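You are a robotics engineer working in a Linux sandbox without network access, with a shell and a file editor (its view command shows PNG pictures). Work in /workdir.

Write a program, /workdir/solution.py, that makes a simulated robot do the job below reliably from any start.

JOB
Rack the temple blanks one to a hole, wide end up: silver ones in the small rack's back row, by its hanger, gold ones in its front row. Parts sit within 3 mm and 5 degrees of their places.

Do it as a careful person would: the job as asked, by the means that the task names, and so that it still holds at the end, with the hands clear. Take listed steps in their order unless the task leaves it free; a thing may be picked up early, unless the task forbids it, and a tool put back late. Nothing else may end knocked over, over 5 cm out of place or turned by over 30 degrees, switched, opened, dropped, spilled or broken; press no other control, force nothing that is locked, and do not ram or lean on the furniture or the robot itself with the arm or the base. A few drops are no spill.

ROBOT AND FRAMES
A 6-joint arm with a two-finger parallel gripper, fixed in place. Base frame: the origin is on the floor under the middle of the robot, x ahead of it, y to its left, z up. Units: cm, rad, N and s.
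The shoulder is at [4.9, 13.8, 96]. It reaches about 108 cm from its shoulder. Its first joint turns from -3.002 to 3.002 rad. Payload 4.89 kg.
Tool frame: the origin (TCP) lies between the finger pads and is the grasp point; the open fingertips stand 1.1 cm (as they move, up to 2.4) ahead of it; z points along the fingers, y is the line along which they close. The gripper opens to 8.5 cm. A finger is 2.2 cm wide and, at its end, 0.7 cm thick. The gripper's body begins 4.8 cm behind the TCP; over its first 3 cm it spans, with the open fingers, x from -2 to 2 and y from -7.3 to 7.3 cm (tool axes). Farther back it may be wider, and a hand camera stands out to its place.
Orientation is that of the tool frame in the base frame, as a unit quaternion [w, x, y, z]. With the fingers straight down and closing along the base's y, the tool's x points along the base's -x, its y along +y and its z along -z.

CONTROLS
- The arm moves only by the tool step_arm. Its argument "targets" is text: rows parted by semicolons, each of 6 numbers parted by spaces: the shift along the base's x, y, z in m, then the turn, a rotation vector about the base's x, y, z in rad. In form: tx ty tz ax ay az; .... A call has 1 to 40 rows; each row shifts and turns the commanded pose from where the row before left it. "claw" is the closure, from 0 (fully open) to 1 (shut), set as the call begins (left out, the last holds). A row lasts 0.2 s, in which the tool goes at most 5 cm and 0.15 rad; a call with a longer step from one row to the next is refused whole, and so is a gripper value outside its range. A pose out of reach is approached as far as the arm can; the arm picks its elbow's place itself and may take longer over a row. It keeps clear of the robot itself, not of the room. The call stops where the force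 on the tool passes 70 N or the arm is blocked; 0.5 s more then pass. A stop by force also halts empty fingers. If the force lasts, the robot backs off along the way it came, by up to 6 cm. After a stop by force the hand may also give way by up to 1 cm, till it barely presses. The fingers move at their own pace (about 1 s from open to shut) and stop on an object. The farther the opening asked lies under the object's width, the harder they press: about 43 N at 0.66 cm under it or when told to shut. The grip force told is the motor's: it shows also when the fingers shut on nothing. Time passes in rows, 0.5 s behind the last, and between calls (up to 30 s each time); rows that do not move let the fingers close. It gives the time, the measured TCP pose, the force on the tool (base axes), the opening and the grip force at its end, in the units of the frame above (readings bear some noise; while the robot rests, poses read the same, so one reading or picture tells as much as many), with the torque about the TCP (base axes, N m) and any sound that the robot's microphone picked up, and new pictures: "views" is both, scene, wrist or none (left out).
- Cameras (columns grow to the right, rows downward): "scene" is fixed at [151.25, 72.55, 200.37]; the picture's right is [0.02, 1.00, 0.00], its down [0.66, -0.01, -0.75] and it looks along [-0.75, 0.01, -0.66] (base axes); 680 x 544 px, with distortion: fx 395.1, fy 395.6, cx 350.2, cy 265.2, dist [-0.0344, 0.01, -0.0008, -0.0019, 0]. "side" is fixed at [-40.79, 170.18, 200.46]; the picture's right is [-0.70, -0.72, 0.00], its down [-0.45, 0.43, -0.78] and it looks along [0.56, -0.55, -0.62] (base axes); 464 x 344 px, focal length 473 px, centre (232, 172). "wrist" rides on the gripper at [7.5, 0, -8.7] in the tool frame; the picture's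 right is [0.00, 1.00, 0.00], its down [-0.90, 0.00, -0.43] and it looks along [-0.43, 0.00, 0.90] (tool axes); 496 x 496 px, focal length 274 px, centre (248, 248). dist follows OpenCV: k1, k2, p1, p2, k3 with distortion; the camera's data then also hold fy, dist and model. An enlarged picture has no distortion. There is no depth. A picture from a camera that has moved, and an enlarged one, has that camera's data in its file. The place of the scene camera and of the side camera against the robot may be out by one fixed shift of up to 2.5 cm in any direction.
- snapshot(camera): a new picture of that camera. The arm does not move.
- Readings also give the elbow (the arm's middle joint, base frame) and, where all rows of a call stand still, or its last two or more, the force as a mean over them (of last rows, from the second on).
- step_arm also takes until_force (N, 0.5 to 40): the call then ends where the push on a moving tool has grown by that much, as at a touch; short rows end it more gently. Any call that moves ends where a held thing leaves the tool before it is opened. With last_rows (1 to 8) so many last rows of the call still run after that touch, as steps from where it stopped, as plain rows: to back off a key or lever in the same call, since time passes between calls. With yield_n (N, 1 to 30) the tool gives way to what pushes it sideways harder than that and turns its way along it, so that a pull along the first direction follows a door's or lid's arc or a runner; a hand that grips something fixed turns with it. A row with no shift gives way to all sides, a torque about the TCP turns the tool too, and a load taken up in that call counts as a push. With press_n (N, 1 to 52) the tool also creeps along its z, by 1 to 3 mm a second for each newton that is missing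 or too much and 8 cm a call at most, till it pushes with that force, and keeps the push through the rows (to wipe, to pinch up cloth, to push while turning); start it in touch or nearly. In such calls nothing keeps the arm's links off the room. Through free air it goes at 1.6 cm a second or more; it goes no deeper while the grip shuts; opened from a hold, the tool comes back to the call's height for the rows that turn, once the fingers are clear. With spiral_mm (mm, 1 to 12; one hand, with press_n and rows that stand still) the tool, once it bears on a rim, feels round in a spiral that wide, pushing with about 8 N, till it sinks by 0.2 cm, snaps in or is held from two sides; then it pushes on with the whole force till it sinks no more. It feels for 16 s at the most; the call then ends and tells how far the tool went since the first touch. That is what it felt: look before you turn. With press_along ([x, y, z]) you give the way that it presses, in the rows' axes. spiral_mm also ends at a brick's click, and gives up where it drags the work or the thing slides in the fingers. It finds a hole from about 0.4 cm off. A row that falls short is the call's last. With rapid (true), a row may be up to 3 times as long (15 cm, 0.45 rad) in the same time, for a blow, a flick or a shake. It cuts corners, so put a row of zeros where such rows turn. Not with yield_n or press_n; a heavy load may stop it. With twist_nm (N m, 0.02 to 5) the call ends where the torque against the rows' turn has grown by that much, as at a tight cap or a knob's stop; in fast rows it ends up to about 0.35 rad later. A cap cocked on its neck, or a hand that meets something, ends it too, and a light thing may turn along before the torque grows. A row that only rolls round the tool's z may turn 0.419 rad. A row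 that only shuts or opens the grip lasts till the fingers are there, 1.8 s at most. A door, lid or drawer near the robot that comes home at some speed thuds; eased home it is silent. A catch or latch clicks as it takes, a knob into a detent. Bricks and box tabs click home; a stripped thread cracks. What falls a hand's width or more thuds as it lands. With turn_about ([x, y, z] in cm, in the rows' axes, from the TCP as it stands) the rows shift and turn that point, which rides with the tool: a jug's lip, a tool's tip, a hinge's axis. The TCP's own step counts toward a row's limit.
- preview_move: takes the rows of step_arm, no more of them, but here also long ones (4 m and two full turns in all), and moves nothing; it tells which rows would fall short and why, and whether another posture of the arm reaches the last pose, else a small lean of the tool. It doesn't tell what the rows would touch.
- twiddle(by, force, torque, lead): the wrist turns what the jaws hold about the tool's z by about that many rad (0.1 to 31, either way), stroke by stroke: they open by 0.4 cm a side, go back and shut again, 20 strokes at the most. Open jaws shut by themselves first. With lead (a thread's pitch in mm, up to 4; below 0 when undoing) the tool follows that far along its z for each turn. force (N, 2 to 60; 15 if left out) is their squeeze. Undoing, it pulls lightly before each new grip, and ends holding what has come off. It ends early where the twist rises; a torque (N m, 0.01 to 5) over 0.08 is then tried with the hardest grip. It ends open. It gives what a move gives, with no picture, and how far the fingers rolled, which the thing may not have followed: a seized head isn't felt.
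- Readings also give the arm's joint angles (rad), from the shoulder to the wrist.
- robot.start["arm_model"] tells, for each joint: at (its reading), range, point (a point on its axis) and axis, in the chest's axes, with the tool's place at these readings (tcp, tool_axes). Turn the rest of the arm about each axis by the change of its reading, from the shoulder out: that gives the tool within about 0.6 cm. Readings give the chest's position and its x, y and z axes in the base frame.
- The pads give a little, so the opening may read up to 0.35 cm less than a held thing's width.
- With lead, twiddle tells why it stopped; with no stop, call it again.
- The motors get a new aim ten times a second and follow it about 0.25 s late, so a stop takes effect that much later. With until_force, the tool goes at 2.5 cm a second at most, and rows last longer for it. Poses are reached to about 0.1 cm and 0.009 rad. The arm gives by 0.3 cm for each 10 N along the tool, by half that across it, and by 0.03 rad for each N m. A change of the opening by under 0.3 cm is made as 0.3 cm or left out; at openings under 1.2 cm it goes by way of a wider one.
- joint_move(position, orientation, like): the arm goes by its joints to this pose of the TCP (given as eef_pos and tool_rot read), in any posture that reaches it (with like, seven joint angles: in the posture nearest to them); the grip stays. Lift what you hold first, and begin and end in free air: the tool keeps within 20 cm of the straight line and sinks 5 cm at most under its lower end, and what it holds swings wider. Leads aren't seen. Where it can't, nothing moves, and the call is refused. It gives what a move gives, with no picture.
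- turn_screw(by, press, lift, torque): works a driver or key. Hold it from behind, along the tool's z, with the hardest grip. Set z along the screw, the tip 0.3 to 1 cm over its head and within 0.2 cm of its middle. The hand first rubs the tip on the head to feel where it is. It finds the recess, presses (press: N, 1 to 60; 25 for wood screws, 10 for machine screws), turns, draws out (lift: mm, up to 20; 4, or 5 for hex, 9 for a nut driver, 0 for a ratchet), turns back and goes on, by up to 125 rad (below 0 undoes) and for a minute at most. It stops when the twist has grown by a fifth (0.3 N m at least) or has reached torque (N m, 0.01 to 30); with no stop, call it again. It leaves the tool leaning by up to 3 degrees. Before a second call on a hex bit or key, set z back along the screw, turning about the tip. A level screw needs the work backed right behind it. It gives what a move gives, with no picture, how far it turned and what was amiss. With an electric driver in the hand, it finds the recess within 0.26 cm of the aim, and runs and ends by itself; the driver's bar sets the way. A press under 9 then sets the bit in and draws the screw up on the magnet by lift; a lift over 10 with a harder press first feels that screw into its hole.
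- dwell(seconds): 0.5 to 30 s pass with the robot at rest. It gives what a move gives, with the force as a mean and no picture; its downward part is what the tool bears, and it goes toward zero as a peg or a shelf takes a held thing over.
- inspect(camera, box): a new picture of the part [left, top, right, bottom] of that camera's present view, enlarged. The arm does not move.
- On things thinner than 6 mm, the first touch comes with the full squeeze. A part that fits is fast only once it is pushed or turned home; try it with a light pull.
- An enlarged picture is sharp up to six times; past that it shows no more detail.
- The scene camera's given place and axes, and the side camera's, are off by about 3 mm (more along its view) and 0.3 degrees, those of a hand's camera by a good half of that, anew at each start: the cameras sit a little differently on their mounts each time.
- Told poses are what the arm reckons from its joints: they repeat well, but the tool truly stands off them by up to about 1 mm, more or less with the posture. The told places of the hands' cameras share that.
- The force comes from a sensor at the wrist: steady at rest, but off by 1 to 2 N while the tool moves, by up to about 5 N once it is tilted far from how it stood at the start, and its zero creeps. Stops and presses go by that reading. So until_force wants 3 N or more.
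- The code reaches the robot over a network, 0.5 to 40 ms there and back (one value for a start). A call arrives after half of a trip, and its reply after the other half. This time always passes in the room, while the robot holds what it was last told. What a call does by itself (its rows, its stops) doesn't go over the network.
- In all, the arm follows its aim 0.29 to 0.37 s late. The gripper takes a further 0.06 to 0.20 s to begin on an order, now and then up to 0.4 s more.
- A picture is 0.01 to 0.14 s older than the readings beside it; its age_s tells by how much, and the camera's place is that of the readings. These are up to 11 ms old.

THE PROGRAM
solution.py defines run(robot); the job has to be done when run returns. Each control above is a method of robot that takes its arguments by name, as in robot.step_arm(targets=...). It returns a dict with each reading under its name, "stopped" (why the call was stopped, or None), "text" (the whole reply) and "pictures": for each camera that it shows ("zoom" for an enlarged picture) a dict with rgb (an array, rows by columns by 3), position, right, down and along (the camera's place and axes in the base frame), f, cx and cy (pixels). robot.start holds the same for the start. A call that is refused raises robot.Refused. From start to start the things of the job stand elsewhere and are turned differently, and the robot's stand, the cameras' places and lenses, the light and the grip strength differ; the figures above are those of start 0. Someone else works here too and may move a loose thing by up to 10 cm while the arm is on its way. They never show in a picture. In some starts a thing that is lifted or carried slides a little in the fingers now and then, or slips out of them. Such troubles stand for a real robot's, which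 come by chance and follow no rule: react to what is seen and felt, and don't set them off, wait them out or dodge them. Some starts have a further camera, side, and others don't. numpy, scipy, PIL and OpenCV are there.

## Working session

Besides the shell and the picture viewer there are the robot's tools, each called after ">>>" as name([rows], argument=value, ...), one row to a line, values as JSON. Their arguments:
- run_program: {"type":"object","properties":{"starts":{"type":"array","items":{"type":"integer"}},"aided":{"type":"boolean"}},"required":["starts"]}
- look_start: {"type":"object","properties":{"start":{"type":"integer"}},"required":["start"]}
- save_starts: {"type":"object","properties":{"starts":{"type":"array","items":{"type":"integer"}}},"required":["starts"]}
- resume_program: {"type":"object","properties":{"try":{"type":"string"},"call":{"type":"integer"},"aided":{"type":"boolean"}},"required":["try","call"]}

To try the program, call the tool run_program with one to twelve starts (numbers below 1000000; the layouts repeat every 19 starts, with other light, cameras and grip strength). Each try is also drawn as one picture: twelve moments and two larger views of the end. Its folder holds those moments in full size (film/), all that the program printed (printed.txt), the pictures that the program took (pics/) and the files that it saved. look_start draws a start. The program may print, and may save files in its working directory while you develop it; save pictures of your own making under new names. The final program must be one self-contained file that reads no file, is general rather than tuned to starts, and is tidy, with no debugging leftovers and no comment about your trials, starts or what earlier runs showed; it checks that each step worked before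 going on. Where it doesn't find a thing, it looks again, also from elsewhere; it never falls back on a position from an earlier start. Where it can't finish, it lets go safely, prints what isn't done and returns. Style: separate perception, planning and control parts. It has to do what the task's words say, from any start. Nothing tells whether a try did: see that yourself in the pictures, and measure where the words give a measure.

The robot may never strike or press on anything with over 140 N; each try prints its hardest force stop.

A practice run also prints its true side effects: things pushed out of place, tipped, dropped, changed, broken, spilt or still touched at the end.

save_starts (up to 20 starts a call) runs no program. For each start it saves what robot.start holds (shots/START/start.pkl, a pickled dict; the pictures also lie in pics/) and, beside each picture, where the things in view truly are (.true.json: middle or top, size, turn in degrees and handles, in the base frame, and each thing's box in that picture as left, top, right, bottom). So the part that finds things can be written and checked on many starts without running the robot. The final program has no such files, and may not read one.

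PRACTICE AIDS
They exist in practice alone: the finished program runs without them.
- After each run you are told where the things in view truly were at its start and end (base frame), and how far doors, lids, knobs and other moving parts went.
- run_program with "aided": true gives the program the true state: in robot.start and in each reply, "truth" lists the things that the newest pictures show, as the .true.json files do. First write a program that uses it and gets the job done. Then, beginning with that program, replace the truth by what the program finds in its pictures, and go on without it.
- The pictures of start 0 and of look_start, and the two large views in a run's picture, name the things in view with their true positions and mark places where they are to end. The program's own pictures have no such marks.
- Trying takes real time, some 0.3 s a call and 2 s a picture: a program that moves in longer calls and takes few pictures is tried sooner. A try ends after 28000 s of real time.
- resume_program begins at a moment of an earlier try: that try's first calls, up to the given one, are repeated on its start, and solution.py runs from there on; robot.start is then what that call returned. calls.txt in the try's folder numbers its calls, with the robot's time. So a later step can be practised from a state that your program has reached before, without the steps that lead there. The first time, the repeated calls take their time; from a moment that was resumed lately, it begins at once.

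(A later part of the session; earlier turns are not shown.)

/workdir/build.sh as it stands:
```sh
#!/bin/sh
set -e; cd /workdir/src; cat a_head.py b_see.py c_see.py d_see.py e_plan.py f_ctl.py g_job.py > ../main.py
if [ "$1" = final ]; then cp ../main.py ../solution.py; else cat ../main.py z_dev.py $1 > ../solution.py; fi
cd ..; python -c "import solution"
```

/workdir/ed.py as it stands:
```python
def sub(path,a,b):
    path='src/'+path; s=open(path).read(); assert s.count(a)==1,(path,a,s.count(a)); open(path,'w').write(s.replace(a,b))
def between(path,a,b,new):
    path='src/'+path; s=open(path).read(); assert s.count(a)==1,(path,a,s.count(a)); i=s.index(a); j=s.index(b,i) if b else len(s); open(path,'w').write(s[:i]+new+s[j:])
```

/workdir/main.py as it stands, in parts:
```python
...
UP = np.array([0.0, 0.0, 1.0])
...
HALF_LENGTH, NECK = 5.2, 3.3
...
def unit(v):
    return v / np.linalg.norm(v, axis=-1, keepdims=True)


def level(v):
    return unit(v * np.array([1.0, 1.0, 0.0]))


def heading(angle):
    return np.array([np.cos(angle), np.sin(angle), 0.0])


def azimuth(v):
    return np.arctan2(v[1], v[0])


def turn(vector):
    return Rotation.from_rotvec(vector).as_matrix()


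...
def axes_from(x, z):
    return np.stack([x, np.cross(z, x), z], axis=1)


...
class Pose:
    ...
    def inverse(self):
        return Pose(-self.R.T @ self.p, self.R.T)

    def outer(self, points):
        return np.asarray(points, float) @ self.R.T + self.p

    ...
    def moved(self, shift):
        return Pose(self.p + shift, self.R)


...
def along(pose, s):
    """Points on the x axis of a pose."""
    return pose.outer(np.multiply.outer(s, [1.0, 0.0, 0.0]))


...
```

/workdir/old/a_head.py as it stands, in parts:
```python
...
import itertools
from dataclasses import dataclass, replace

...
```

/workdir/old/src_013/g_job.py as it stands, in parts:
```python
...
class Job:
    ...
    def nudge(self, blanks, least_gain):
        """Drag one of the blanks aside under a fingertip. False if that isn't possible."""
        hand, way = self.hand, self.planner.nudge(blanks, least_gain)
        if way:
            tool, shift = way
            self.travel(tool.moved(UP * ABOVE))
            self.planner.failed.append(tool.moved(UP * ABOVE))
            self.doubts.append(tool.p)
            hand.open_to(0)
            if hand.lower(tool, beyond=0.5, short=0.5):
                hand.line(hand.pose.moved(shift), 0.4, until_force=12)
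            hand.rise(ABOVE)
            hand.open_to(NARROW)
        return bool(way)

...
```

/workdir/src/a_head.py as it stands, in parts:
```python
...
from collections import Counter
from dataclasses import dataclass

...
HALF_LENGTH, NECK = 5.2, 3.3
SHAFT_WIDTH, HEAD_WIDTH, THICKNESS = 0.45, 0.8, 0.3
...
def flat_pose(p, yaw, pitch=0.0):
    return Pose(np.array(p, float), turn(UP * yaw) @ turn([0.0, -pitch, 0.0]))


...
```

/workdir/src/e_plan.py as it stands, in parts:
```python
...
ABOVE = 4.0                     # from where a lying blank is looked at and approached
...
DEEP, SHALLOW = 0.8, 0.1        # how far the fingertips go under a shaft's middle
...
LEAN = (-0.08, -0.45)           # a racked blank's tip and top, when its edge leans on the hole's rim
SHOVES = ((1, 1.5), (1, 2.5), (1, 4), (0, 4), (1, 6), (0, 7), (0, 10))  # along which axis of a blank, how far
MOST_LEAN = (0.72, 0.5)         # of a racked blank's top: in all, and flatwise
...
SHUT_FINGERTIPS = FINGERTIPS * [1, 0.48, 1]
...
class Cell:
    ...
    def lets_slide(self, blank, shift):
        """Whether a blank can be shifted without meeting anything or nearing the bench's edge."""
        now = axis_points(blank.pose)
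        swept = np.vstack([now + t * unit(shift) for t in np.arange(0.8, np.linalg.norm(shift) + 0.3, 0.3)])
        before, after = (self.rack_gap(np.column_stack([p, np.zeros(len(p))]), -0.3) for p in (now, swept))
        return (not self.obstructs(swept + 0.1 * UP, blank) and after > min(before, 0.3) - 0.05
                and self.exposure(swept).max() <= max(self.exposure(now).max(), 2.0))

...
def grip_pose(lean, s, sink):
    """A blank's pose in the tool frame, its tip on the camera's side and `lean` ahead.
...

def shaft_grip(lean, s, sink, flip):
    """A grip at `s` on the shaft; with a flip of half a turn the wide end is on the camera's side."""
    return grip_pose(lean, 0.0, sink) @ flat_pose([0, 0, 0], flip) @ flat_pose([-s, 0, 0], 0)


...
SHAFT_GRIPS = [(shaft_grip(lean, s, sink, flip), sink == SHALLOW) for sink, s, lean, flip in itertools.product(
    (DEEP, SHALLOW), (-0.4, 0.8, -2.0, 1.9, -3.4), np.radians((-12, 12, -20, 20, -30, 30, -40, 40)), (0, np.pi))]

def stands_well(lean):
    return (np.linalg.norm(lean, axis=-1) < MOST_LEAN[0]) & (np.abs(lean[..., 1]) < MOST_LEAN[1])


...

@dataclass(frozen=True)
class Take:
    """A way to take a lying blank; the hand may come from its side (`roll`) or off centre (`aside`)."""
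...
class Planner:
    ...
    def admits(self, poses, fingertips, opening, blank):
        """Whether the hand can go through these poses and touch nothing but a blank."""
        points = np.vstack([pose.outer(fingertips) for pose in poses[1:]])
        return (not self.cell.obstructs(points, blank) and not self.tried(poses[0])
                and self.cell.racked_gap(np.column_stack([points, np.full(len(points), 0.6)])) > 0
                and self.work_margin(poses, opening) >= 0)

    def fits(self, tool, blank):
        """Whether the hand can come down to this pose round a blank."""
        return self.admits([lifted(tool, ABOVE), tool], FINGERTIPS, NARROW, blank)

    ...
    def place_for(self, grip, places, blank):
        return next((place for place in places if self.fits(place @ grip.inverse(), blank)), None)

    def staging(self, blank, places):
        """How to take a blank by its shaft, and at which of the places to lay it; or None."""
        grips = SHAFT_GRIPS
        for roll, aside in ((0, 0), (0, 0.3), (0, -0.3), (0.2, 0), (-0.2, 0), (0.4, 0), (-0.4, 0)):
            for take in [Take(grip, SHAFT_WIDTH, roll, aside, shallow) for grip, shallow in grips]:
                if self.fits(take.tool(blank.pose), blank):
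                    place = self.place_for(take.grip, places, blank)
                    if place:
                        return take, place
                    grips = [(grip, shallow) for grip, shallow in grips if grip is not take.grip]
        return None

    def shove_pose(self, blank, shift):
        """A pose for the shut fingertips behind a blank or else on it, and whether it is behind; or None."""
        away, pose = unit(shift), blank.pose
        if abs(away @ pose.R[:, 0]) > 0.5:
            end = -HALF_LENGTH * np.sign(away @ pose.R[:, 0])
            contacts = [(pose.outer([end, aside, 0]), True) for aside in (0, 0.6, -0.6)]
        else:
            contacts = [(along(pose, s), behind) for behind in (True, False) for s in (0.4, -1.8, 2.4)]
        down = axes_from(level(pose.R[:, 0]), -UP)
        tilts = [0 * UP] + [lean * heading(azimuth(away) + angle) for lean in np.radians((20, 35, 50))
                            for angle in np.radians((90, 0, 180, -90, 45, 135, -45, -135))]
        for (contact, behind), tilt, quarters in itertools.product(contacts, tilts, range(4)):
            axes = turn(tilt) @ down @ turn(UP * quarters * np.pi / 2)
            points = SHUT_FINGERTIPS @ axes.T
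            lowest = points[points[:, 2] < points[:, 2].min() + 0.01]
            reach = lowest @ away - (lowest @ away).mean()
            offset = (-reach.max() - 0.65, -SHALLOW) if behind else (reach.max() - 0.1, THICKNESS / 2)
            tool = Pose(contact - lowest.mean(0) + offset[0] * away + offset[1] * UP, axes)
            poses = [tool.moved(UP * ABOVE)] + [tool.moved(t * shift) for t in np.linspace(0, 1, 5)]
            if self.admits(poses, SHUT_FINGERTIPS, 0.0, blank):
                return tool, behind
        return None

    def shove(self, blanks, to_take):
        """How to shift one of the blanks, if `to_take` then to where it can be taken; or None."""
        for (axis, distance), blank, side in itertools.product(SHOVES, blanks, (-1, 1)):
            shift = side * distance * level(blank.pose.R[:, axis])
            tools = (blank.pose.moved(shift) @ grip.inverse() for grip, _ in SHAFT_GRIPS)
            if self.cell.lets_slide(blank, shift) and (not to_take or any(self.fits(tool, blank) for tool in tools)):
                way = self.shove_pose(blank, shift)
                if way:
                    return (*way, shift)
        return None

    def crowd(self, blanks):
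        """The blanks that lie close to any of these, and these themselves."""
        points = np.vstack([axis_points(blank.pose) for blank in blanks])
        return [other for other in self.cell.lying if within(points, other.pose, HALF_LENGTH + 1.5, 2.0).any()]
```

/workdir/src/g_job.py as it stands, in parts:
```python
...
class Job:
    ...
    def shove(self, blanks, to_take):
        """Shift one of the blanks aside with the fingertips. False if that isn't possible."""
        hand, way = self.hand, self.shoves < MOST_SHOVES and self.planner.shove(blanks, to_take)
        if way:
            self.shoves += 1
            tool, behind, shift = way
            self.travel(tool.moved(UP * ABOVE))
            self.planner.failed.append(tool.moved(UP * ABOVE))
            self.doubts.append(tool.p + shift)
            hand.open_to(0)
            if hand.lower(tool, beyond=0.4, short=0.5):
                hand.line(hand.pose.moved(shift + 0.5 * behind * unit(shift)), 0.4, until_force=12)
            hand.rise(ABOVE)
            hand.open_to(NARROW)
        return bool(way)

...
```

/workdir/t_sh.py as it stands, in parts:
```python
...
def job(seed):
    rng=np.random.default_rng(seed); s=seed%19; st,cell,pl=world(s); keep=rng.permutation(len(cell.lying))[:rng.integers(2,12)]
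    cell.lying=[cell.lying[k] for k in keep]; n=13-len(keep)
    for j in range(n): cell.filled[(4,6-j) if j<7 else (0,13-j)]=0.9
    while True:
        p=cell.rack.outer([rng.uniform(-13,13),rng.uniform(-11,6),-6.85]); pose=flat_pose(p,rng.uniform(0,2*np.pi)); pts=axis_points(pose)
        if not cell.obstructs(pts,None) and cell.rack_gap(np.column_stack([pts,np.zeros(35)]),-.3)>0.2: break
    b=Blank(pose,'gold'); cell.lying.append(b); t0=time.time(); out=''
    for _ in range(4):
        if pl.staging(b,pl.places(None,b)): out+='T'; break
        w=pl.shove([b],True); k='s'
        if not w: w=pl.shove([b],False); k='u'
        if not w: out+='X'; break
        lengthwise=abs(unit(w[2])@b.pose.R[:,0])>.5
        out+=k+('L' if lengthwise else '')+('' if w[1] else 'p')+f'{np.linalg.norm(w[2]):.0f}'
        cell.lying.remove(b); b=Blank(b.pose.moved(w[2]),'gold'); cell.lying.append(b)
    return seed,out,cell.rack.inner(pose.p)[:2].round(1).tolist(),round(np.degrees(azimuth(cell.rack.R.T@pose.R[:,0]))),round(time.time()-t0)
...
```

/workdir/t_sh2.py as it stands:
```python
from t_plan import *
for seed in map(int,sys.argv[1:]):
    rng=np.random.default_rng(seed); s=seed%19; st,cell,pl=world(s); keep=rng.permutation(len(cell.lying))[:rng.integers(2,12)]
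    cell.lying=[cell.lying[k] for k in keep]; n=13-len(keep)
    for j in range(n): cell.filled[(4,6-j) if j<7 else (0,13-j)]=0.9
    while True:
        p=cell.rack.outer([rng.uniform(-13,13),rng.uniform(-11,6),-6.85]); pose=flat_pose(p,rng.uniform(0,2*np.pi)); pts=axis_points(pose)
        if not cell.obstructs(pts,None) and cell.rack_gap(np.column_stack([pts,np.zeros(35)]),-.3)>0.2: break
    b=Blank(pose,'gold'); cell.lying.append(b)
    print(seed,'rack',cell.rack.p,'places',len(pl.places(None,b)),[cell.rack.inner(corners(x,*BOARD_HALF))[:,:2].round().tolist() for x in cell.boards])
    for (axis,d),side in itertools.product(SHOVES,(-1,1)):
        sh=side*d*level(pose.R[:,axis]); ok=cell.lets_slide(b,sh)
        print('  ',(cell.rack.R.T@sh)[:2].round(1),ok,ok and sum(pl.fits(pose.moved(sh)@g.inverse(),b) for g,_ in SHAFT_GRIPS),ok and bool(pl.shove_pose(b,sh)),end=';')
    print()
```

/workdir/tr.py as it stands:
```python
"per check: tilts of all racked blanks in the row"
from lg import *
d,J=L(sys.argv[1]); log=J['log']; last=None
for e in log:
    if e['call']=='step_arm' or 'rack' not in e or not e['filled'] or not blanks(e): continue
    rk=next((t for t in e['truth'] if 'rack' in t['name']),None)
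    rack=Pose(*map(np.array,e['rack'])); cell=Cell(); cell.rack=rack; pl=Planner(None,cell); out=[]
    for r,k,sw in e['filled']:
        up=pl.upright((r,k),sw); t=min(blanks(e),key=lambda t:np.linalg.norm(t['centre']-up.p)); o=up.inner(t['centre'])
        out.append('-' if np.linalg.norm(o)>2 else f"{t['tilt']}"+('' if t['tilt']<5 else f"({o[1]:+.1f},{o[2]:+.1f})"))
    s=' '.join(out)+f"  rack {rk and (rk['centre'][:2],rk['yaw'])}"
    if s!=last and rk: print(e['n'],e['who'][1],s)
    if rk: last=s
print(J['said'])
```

```bash
cd /workdir; python - <<'EOF'
from ed import *
between('e_plan.py','    def shove_pose','    def crowd','''    def shove_pose(self, blank, shift):
        """A pose for the shut fingertips behind a blank, from which they can push it by `shift`; or None."""
        away, pose = unit(shift), blank.pose
        if abs(away @ pose.R[:, 0]) > 0.5:
            end = -HALF_LENGTH * np.sign(away @ pose.R[:, 0])
            contacts = pose.outer([[end, aside, 0] for aside in (0, 0.6, -0.6)])
        else:
            contacts = along(pose, [0.4, -1.8, 2.4])
        down = axes_from(level(pose.R[:, 0]), -UP)
        tilts = [0 * UP] + [lean * heading(azimuth(away) + angle) for lean in np.radians((20, 35, 50))
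                            for angle in np.radians((90, 0, 180, -90, 45, 135, -45, -135))]
        for tilt, contact, quarters in itertools.product(tilts, contacts, range(4)):
            axes = turn(tilt) @ down @ turn(UP * quarters * np.pi / 2)
            points = SHUT_FINGERTIPS @ axes.T
            lowest = points[points[:, 2] < points[:, 2].min() + 0.01]
            behind = (lowest @ away).max() - (lowest @ away).mean() + RUN_UP
            tool = Pose(contact - lowest.mean(0) - behind * away - SHALLOW * UP, axes)
            poses = [tool.moved(UP * ABOVE)] + [tool.moved(t * shift) for t in np.linspace(0, 1, 5)]
            if self.admits(poses, SHUT_FINGERTIPS, 0.0, blank):
                return tool
        return None

    def shove(self, blanks, to_take):
        """A pose and a shift to push one of the blanks, if `to_take` then to where it can be taken; or None."""
        for (axis, distance), blank, side in itertools.product(SHOVES, blanks, (-1, 1)):
            shift = side * distance * level(blank.pose.R[:, axis])
            tools = (blank.pose.moved(shift) @ grip.inverse() for grip, _ in SHAFT_GRIPS)
            if self.cell.lets_slide(blank, shift) and (not to_take or any(self.fits(tool, blank) for tool in tools)):
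                tool = self.shove_pose(blank, shift)
                if tool:
                    return tool, shift + RUN_UP * unit(shift)
        return None

''')
sub('e_plan.py','''SHOVES = (''','''RUN_UP = 0.65                   # of the fingertips, to a blank that they push
SHOVES = (''')
sub('g_job.py','tool, behind, shift = way','tool, shift = way')
sub('g_job.py','hand.pose.moved(shift + 0.5 * behind * unit(shift))','hand.pose.moved(shift)')
sub('../t_sh.py',"abs(unit(w[2])@b.pose.R[:,0])>.5","abs(unit(w[1])@b.pose.R[:,0])>.5; w=(0,True,w[1]-RUN_UP*unit(w[1]))")
EOF
./build.sh; OMP_NUM_THREADS=1 timeout 570 python t_sh.py 100; python tr.py 017_start18 | tail -30
```

```text
79 direct of 100
0 sL4T [-12.1, 1.4] 108 2
2 s3T [-2.8, -7.8] 170 4
3 s2T [-13.0, 5.5] 152 1
8 s2T [11.9, 1.2] 41 1
10 X [8.5, 4.9] 97 15
11 uL4uL4uL4uL4 [10.3, -3.7] 98 13
13 s2T [-11.1, 5.3] -78 2
20 sL4T [-9.5, 0.9] -94 3
21 uL4uL4uL4uL4 [-8.5, -4.5] -89 87
22 s2T [-11.7, -1.6] -96 1
24 sL4T [12.5, 3.6] -88 2
27 u1sL4T [-11.9, 3.5] 125 9
28 sL4T [-8.4, -2.2] -91 6
40 s3T [-10.8, 4.7] -104 2
46 sL7T [-11.6, 1.5] -80 3
58 X [-8.8, 3.3] 100 16
63 s4T [-0.3, -7.9] 180 4
72 sL10T [-8.6, 5.4] 87 6
84 X [-4.9, -7.2] 177 21
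94 s2T [1.7, -8.5] 13 2
97 s2T [-11.1, 4.8] -71 2
42 look_at_tops 3  rack ([60.6, 43.7], -45.0)
56 look_at_tops 3 2  rack ([60.6, 43.7], -45.0)
70 look_at_tops 3 2 9(-0.1,+0.5)  rack ([60.6, 43.7], -45.0)
81 look_at_tops 3 2  rack ([60.6, 43.7], -45.0)
95 look_at_tops 3 2 3  rack ([60.6, 43.7], -45.0)
109 look_at_tops 3 2 3 3  rack ([60.6, 43.7], -45.0)
141 look_at_tops 3 2 3 3 3  rack ([60.6, 43.7], -45.0)
189 look_at_tops 3 2 3 3 3 4  rack ([60.6, 43.7], -45.0)
230 confirm 4 2 3 3 4 4  rack ([60.8, 43.7], -45.0)
243 look_at_tops 4 2 3 3 4 4 4  rack ([60.8, 43.7], -45.0)
257 look_at_tops 4 2 3 3 4 4 4 3  rack ([60.8, 43.7], -45.0)
287 look_at_tops 4 2 3 3 4 4 4 3 3  rack ([60.8, 43.7], -45.0)
323 look_at_tops 4 2 3 3 4 4 4 3 3 8(-0.0,+0.5)  rack ([60.8, 43.7], -45.0)
334 look_at_tops 4 2 3 3 4 4 4 3 3  rack ([60.8, 43.7], -45.0)
381 look_at_tops 4 2 3 3 4 4 4 3 3 9(-0.1,+0.5)  rack ([60.8, 43.7], -45.0)
392 look_at_tops 4 2 3 3 4 4 4 3 3  rack ([60.8, 43.7], -45.0)
410 look_at_tops 4 2 3 3 4 4 4 3 3 2  rack ([60.8, 43.7], -45.0)
536 look_at_tops 4 2 3 3 4 4 4 3 3 2 3  rack ([60.8, 43.7], -45.0)
578 look_at_tops 3 2 3 3 4 4 4 3 3 2 3 4  rack ([60.8, 43.7], -45.0)
609 look_at_tops 3 2 3 3 4 4 4 3 3 7(+0.1,-0.1) 3 4  rack ([60.8, 43.7], -45.0)
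624 scan 3 2 3 3 4 4 4 3 3 7(+0.1,-0.1) 3 3  rack ([60.8, 43.7], -45.0)
629 scan 3 2 3 3 4 4 4 3 3 7(+0.1,-0.1) 3 4  rack ([60.8, 43.7], -45.0)
657 look_at_tops 3 2 3 3 4 4 4 3 3 7(+0.1,-0.1) 3 4 3  rack ([60.8, 43.7], -45.0)
680 scan 3 2 3 3 4 4 4 3 3 7(+0.1,-0.1) 3 3 -  rack ([60.8, 43.7], -45.0)
684 confirm 3 2 3 3 4 4 4 3 3 7(+0.1,-0.1) 3 4 3  rack ([60.8, 43.7], -45.0)
711 scan 3 2 3 3 4 4 4 3 3 7(+0.1,-0.1) 3 3 -  rack ([60.8, 43.7], -45.0)
718 insert 3 2 3 3 4 4 4 3 3 7(+0.1,-0.1) 3 4 3  rack ([60.8, 43.7], -45.0)
726 look_at_tops 3 2 3 3 4 4 4 3 3 7(+0.1,-0.1) 3 4 3 2  rack ([60.8, 43.7], -45.0)
[[18, 'DROP'], [21, 'Setback: a blank slipped out of the fingers.'], [70, 'A blank stands askew in its hole.'], [115, 'DROP'], [118, 'Setback: a blank slipped out of the fingers.'], [143, 'Setback: a blank is not as it seemed.'], [149, 'Setback: a blank slipped out of the fingers.'], [167, 'Setback: a blank lay on its edge.'], [191, 'Setback: a blank is not as it seemed.'], [198, 'Setback: a blank could not be gripped.'], [211, 'Setback: a blank is not where it was.'], [213, 'Setback: a blank is not as it seemed.'], [215, 'Setback: a blank is not as it seemed.'], [217, 'Setback: a blank is not as it seemed.'], [219, 'Setback: a blank is not as it seemed.'], [263, 'DROP'], [266, 'Setback: a blank slipped out of the fingers.'], [293, 'DROP'], [296, 'Setback: a blank slipped out of the fingers.'], [323, 'A blank stands askew in its hole.'], [341, 'Setback: a blank slipped out of the fingers.'], [381, 'A blank stands askew in its hole.'], [417, 'Setback: a blank slipped out of the fingers.'], [431, 'Setback: a blank slipped out of the fingers.'], [462, 'DROP'], [465, 'Setback: a blank slipped out of the fingers.'], [478, 'Setback: a blank slipped out of the fingers.'], [541,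 'Setback: a blank lay on its edge.'], [544, 'Setback: a blank slipped out of the fingers.'], [560, 'Setback: a blank lay on its edge.'], [580, 'Setback: a blank is not where it was.'], [604, 'DROP'], [607, 'Setback: a blank slipped out of the fingers.'], [672, 'DROP'], [675, 'Setback: a blank slipped out of the fingers.'], [691, 'Setback: a blank lay on its edge.'], [704, 'Setback: a blank has turned in the fingers.'], [726, 'The silver row is full.'], [726, 'The gold row is full.']]
```

```bash
cd /workdir; python t_sh2.py 84 21 11
```

```text
84 rack [77.78 53.67 83.  ] places 8 [[[-32.0, -17.0], [-36.0, -6.0], [-10.0, -9.0], [-15.0, 3.0]], [[11.0, -15.0], [12.0, -2.0], [34.0, -17.0], [35.0, -4.0]]]
   [0.1 1.5] False False False;   [-0.1 -1.5] True 6 False;   [0.1 2.5] False False False;   [-0.1 -2.5] True 12 False;   [0.2 4. ] False False False;   [-0.2 -4. ] True 56 False;   [ 4.  -0.2] True 0 False;   [-4.   0.2] False False False;   [0.3 6. ] False False False;   [-0.3 -6. ] True 80 False;   [ 7.  -0.4] True 0 False;   [-7.   0.4] False False False;   [10.  -0.5] True 10 False;   [-10.    0.5] False False False;
21 rack [70.73 39.54 83.  ] places 22 [[[-37.0, -12.0], [-36.0, 1.0], [-14.0, -13.0], [-13.0, -1.0]], [[9.0, -10.0], [12.0, 2.0], [32.0, -16.0], [34.0, -4.0]]]
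   [-1.5 -0. ] True 16 False;   [1.5 0. ] False False False;   [-2.5 -0. ] True 20 False;   [2.5 0. ] False False False;   [-4.  -0.1] True 0 False;   [4.  0.1] False False False;   [-0.1  4. ] True 0 True;   [ 0.1 -4. ] True 28 False;   [-6.  -0.1] False False False;   [6.  0.1] False False False;   [-0.1  7. ] True 0 False;   [ 0.1 -7. ] True 47 False;   [-0.2 10. ] True 0 False;   [  0.2 -10. ] False False False;
11 rack [70.7  53.79 83.  ] places 18 [[[-17.0, -8.0], [-17.0, 4.0], [6.0, -9.0], [6.0, 4.0]], [[15.0, -10.0], [14.0, 3.0], [38.0, -7.0], [37.0, 5.0]]]
   [1.5 0.2] False False False;   [-1.5 -0.2] True 8 False;   [2.5 0.4] False False False;   [-2.5 -0.4] False False False;   [4.  0.6] False False False;   [-4.  -0.6] False False False;   [ 0.6 -4. ] True 14 False;   [-0.6  4. ] True 0 True;   [5.9 0.9] False False False;   [-5.9 -0.9] False False False;   [ 1.  -6.9] True 41 False;   [-1.   6.9] True 0 True;   [ 1.4 -9.9] False False False;   [-1.4  9.9] True 0 True;
```

```bash
cd /workdir; grep -n "SHAFT_GRIPS\|shaft_grip\|Take(" src/*.py; python - <<'EOF'
from ed import *
between('e_plan.py','def shaft_grip','def stands_well','')
sub('e_plan.py','''@dataclass(frozen=True)
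class Racking:''','''def stray_take(sink, s, lean, flip):
    """A take at `s` along a blank; with a flip of half a turn the wide end is on the camera's side."""
    grip = grip_pose(lean, 0.0, sink) @ flat_pose([0, 0, 0], flip) @ flat_pose([-s, 0, 0], 0)
    return Take(grip, HEAD_WIDTH if s > NECK else SHAFT_WIDTH, shallow=sink == SHALLOW)


# Fingers that stand square on a surface ride over a blank that lies on it, so each of these leans.
LEANS = np.radians((-12, 12, -20, 20, -30, 30, -40, 40, -50, 50))
STRAY_TAKES = [stray_take(*choice) for spots in ((-0.4, 0.8, -2.0, 1.9, -3.4), (4.3, -4.4))
               for choice in itertools.product((DEEP, SHALLOW), spots, LEANS, (0, np.pi))]


@dataclass(frozen=True)
class Racking:''')
between('e_plan.py','    def staging','    def shove_pose','''    def staging(self, blank, places):
        """How to take a blank that doesn't lie ready, and at which of the places to lay it; or None."""
        takes = STRAY_TAKES
        for roll, aside in ((0, 0), (0, 0.3), (0, -0.3), (0.2, 0), (-0.2, 0), (0.4, 0), (-0.4, 0)):
            for take in [replace(take, roll=roll, aside=aside) for take in takes]:
                if self.fits(take.tool(blank.pose), blank):
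                    place = self.place_for(take.grip, places, blank)
                    if place:
                        return take, place
                    takes = [other for other in takes if other.grip is not take.grip]
        return None

''')
sub('e_plan.py','tools = (blank.pose.moved(shift) @ grip.inverse() for grip, _ in SHAFT_GRIPS)','tools = (take.tool(blank.pose.moved(shift)) for take in STRAY_TAKES)')
sub('a_head.py','import dataclass','import dataclass, replace')
EOF
./build.sh; OMP_NUM_THREADS=1 timeout 570 python t_sh.py 100
```

```text
src/e_plan.py:236:def shaft_grip(lean, s, sink, flip):
src/e_plan.py:242:SHAFT_GRIPS = [(shaft_grip(lean, s, sink, flip), sink == SHALLOW) for sink, s, lean, flip in itertools.product(
src/e_plan.py:474:        grips = SHAFT_GRIPS
src/e_plan.py:476:            for take in [Take(grip, SHAFT_WIDTH, roll, aside, shallow) for grip, shallow in grips]:
src/e_plan.py:510:            tools = (blank.pose.moved(shift) @ grip.inverse() for grip, _ in SHAFT_GRIPS)
src/g_job.py:444:                self.pick(blank, Take(racking.grip, HEAD_WIDTH))
89 direct of 100
0 sL4T [-12.1, 1.4] 108 3
2 s2T [-2.8, -7.8] 170 5
10 X [8.5, 4.9] 97 17
11 uL4uL4uL4uL4 [10.3, -3.7] 98 17
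22 s2T [-11.7, -1.6] -96 1
24 sL4T [12.5, 3.6] -88 3
40 s2T [-10.8, 4.7] -104 2
46 sL4T [-11.6, 1.5] -80 3
58 X [-8.8, 3.3] 100 20
63 s2T [-0.3, -7.9] 180 5
72 sL7T [-8.6, 5.4] 87 7
```

```bash
cd /workdir; cp -r src old/src_018; ./build.sh; grep -c _sab solution.py
```

```text
0
```

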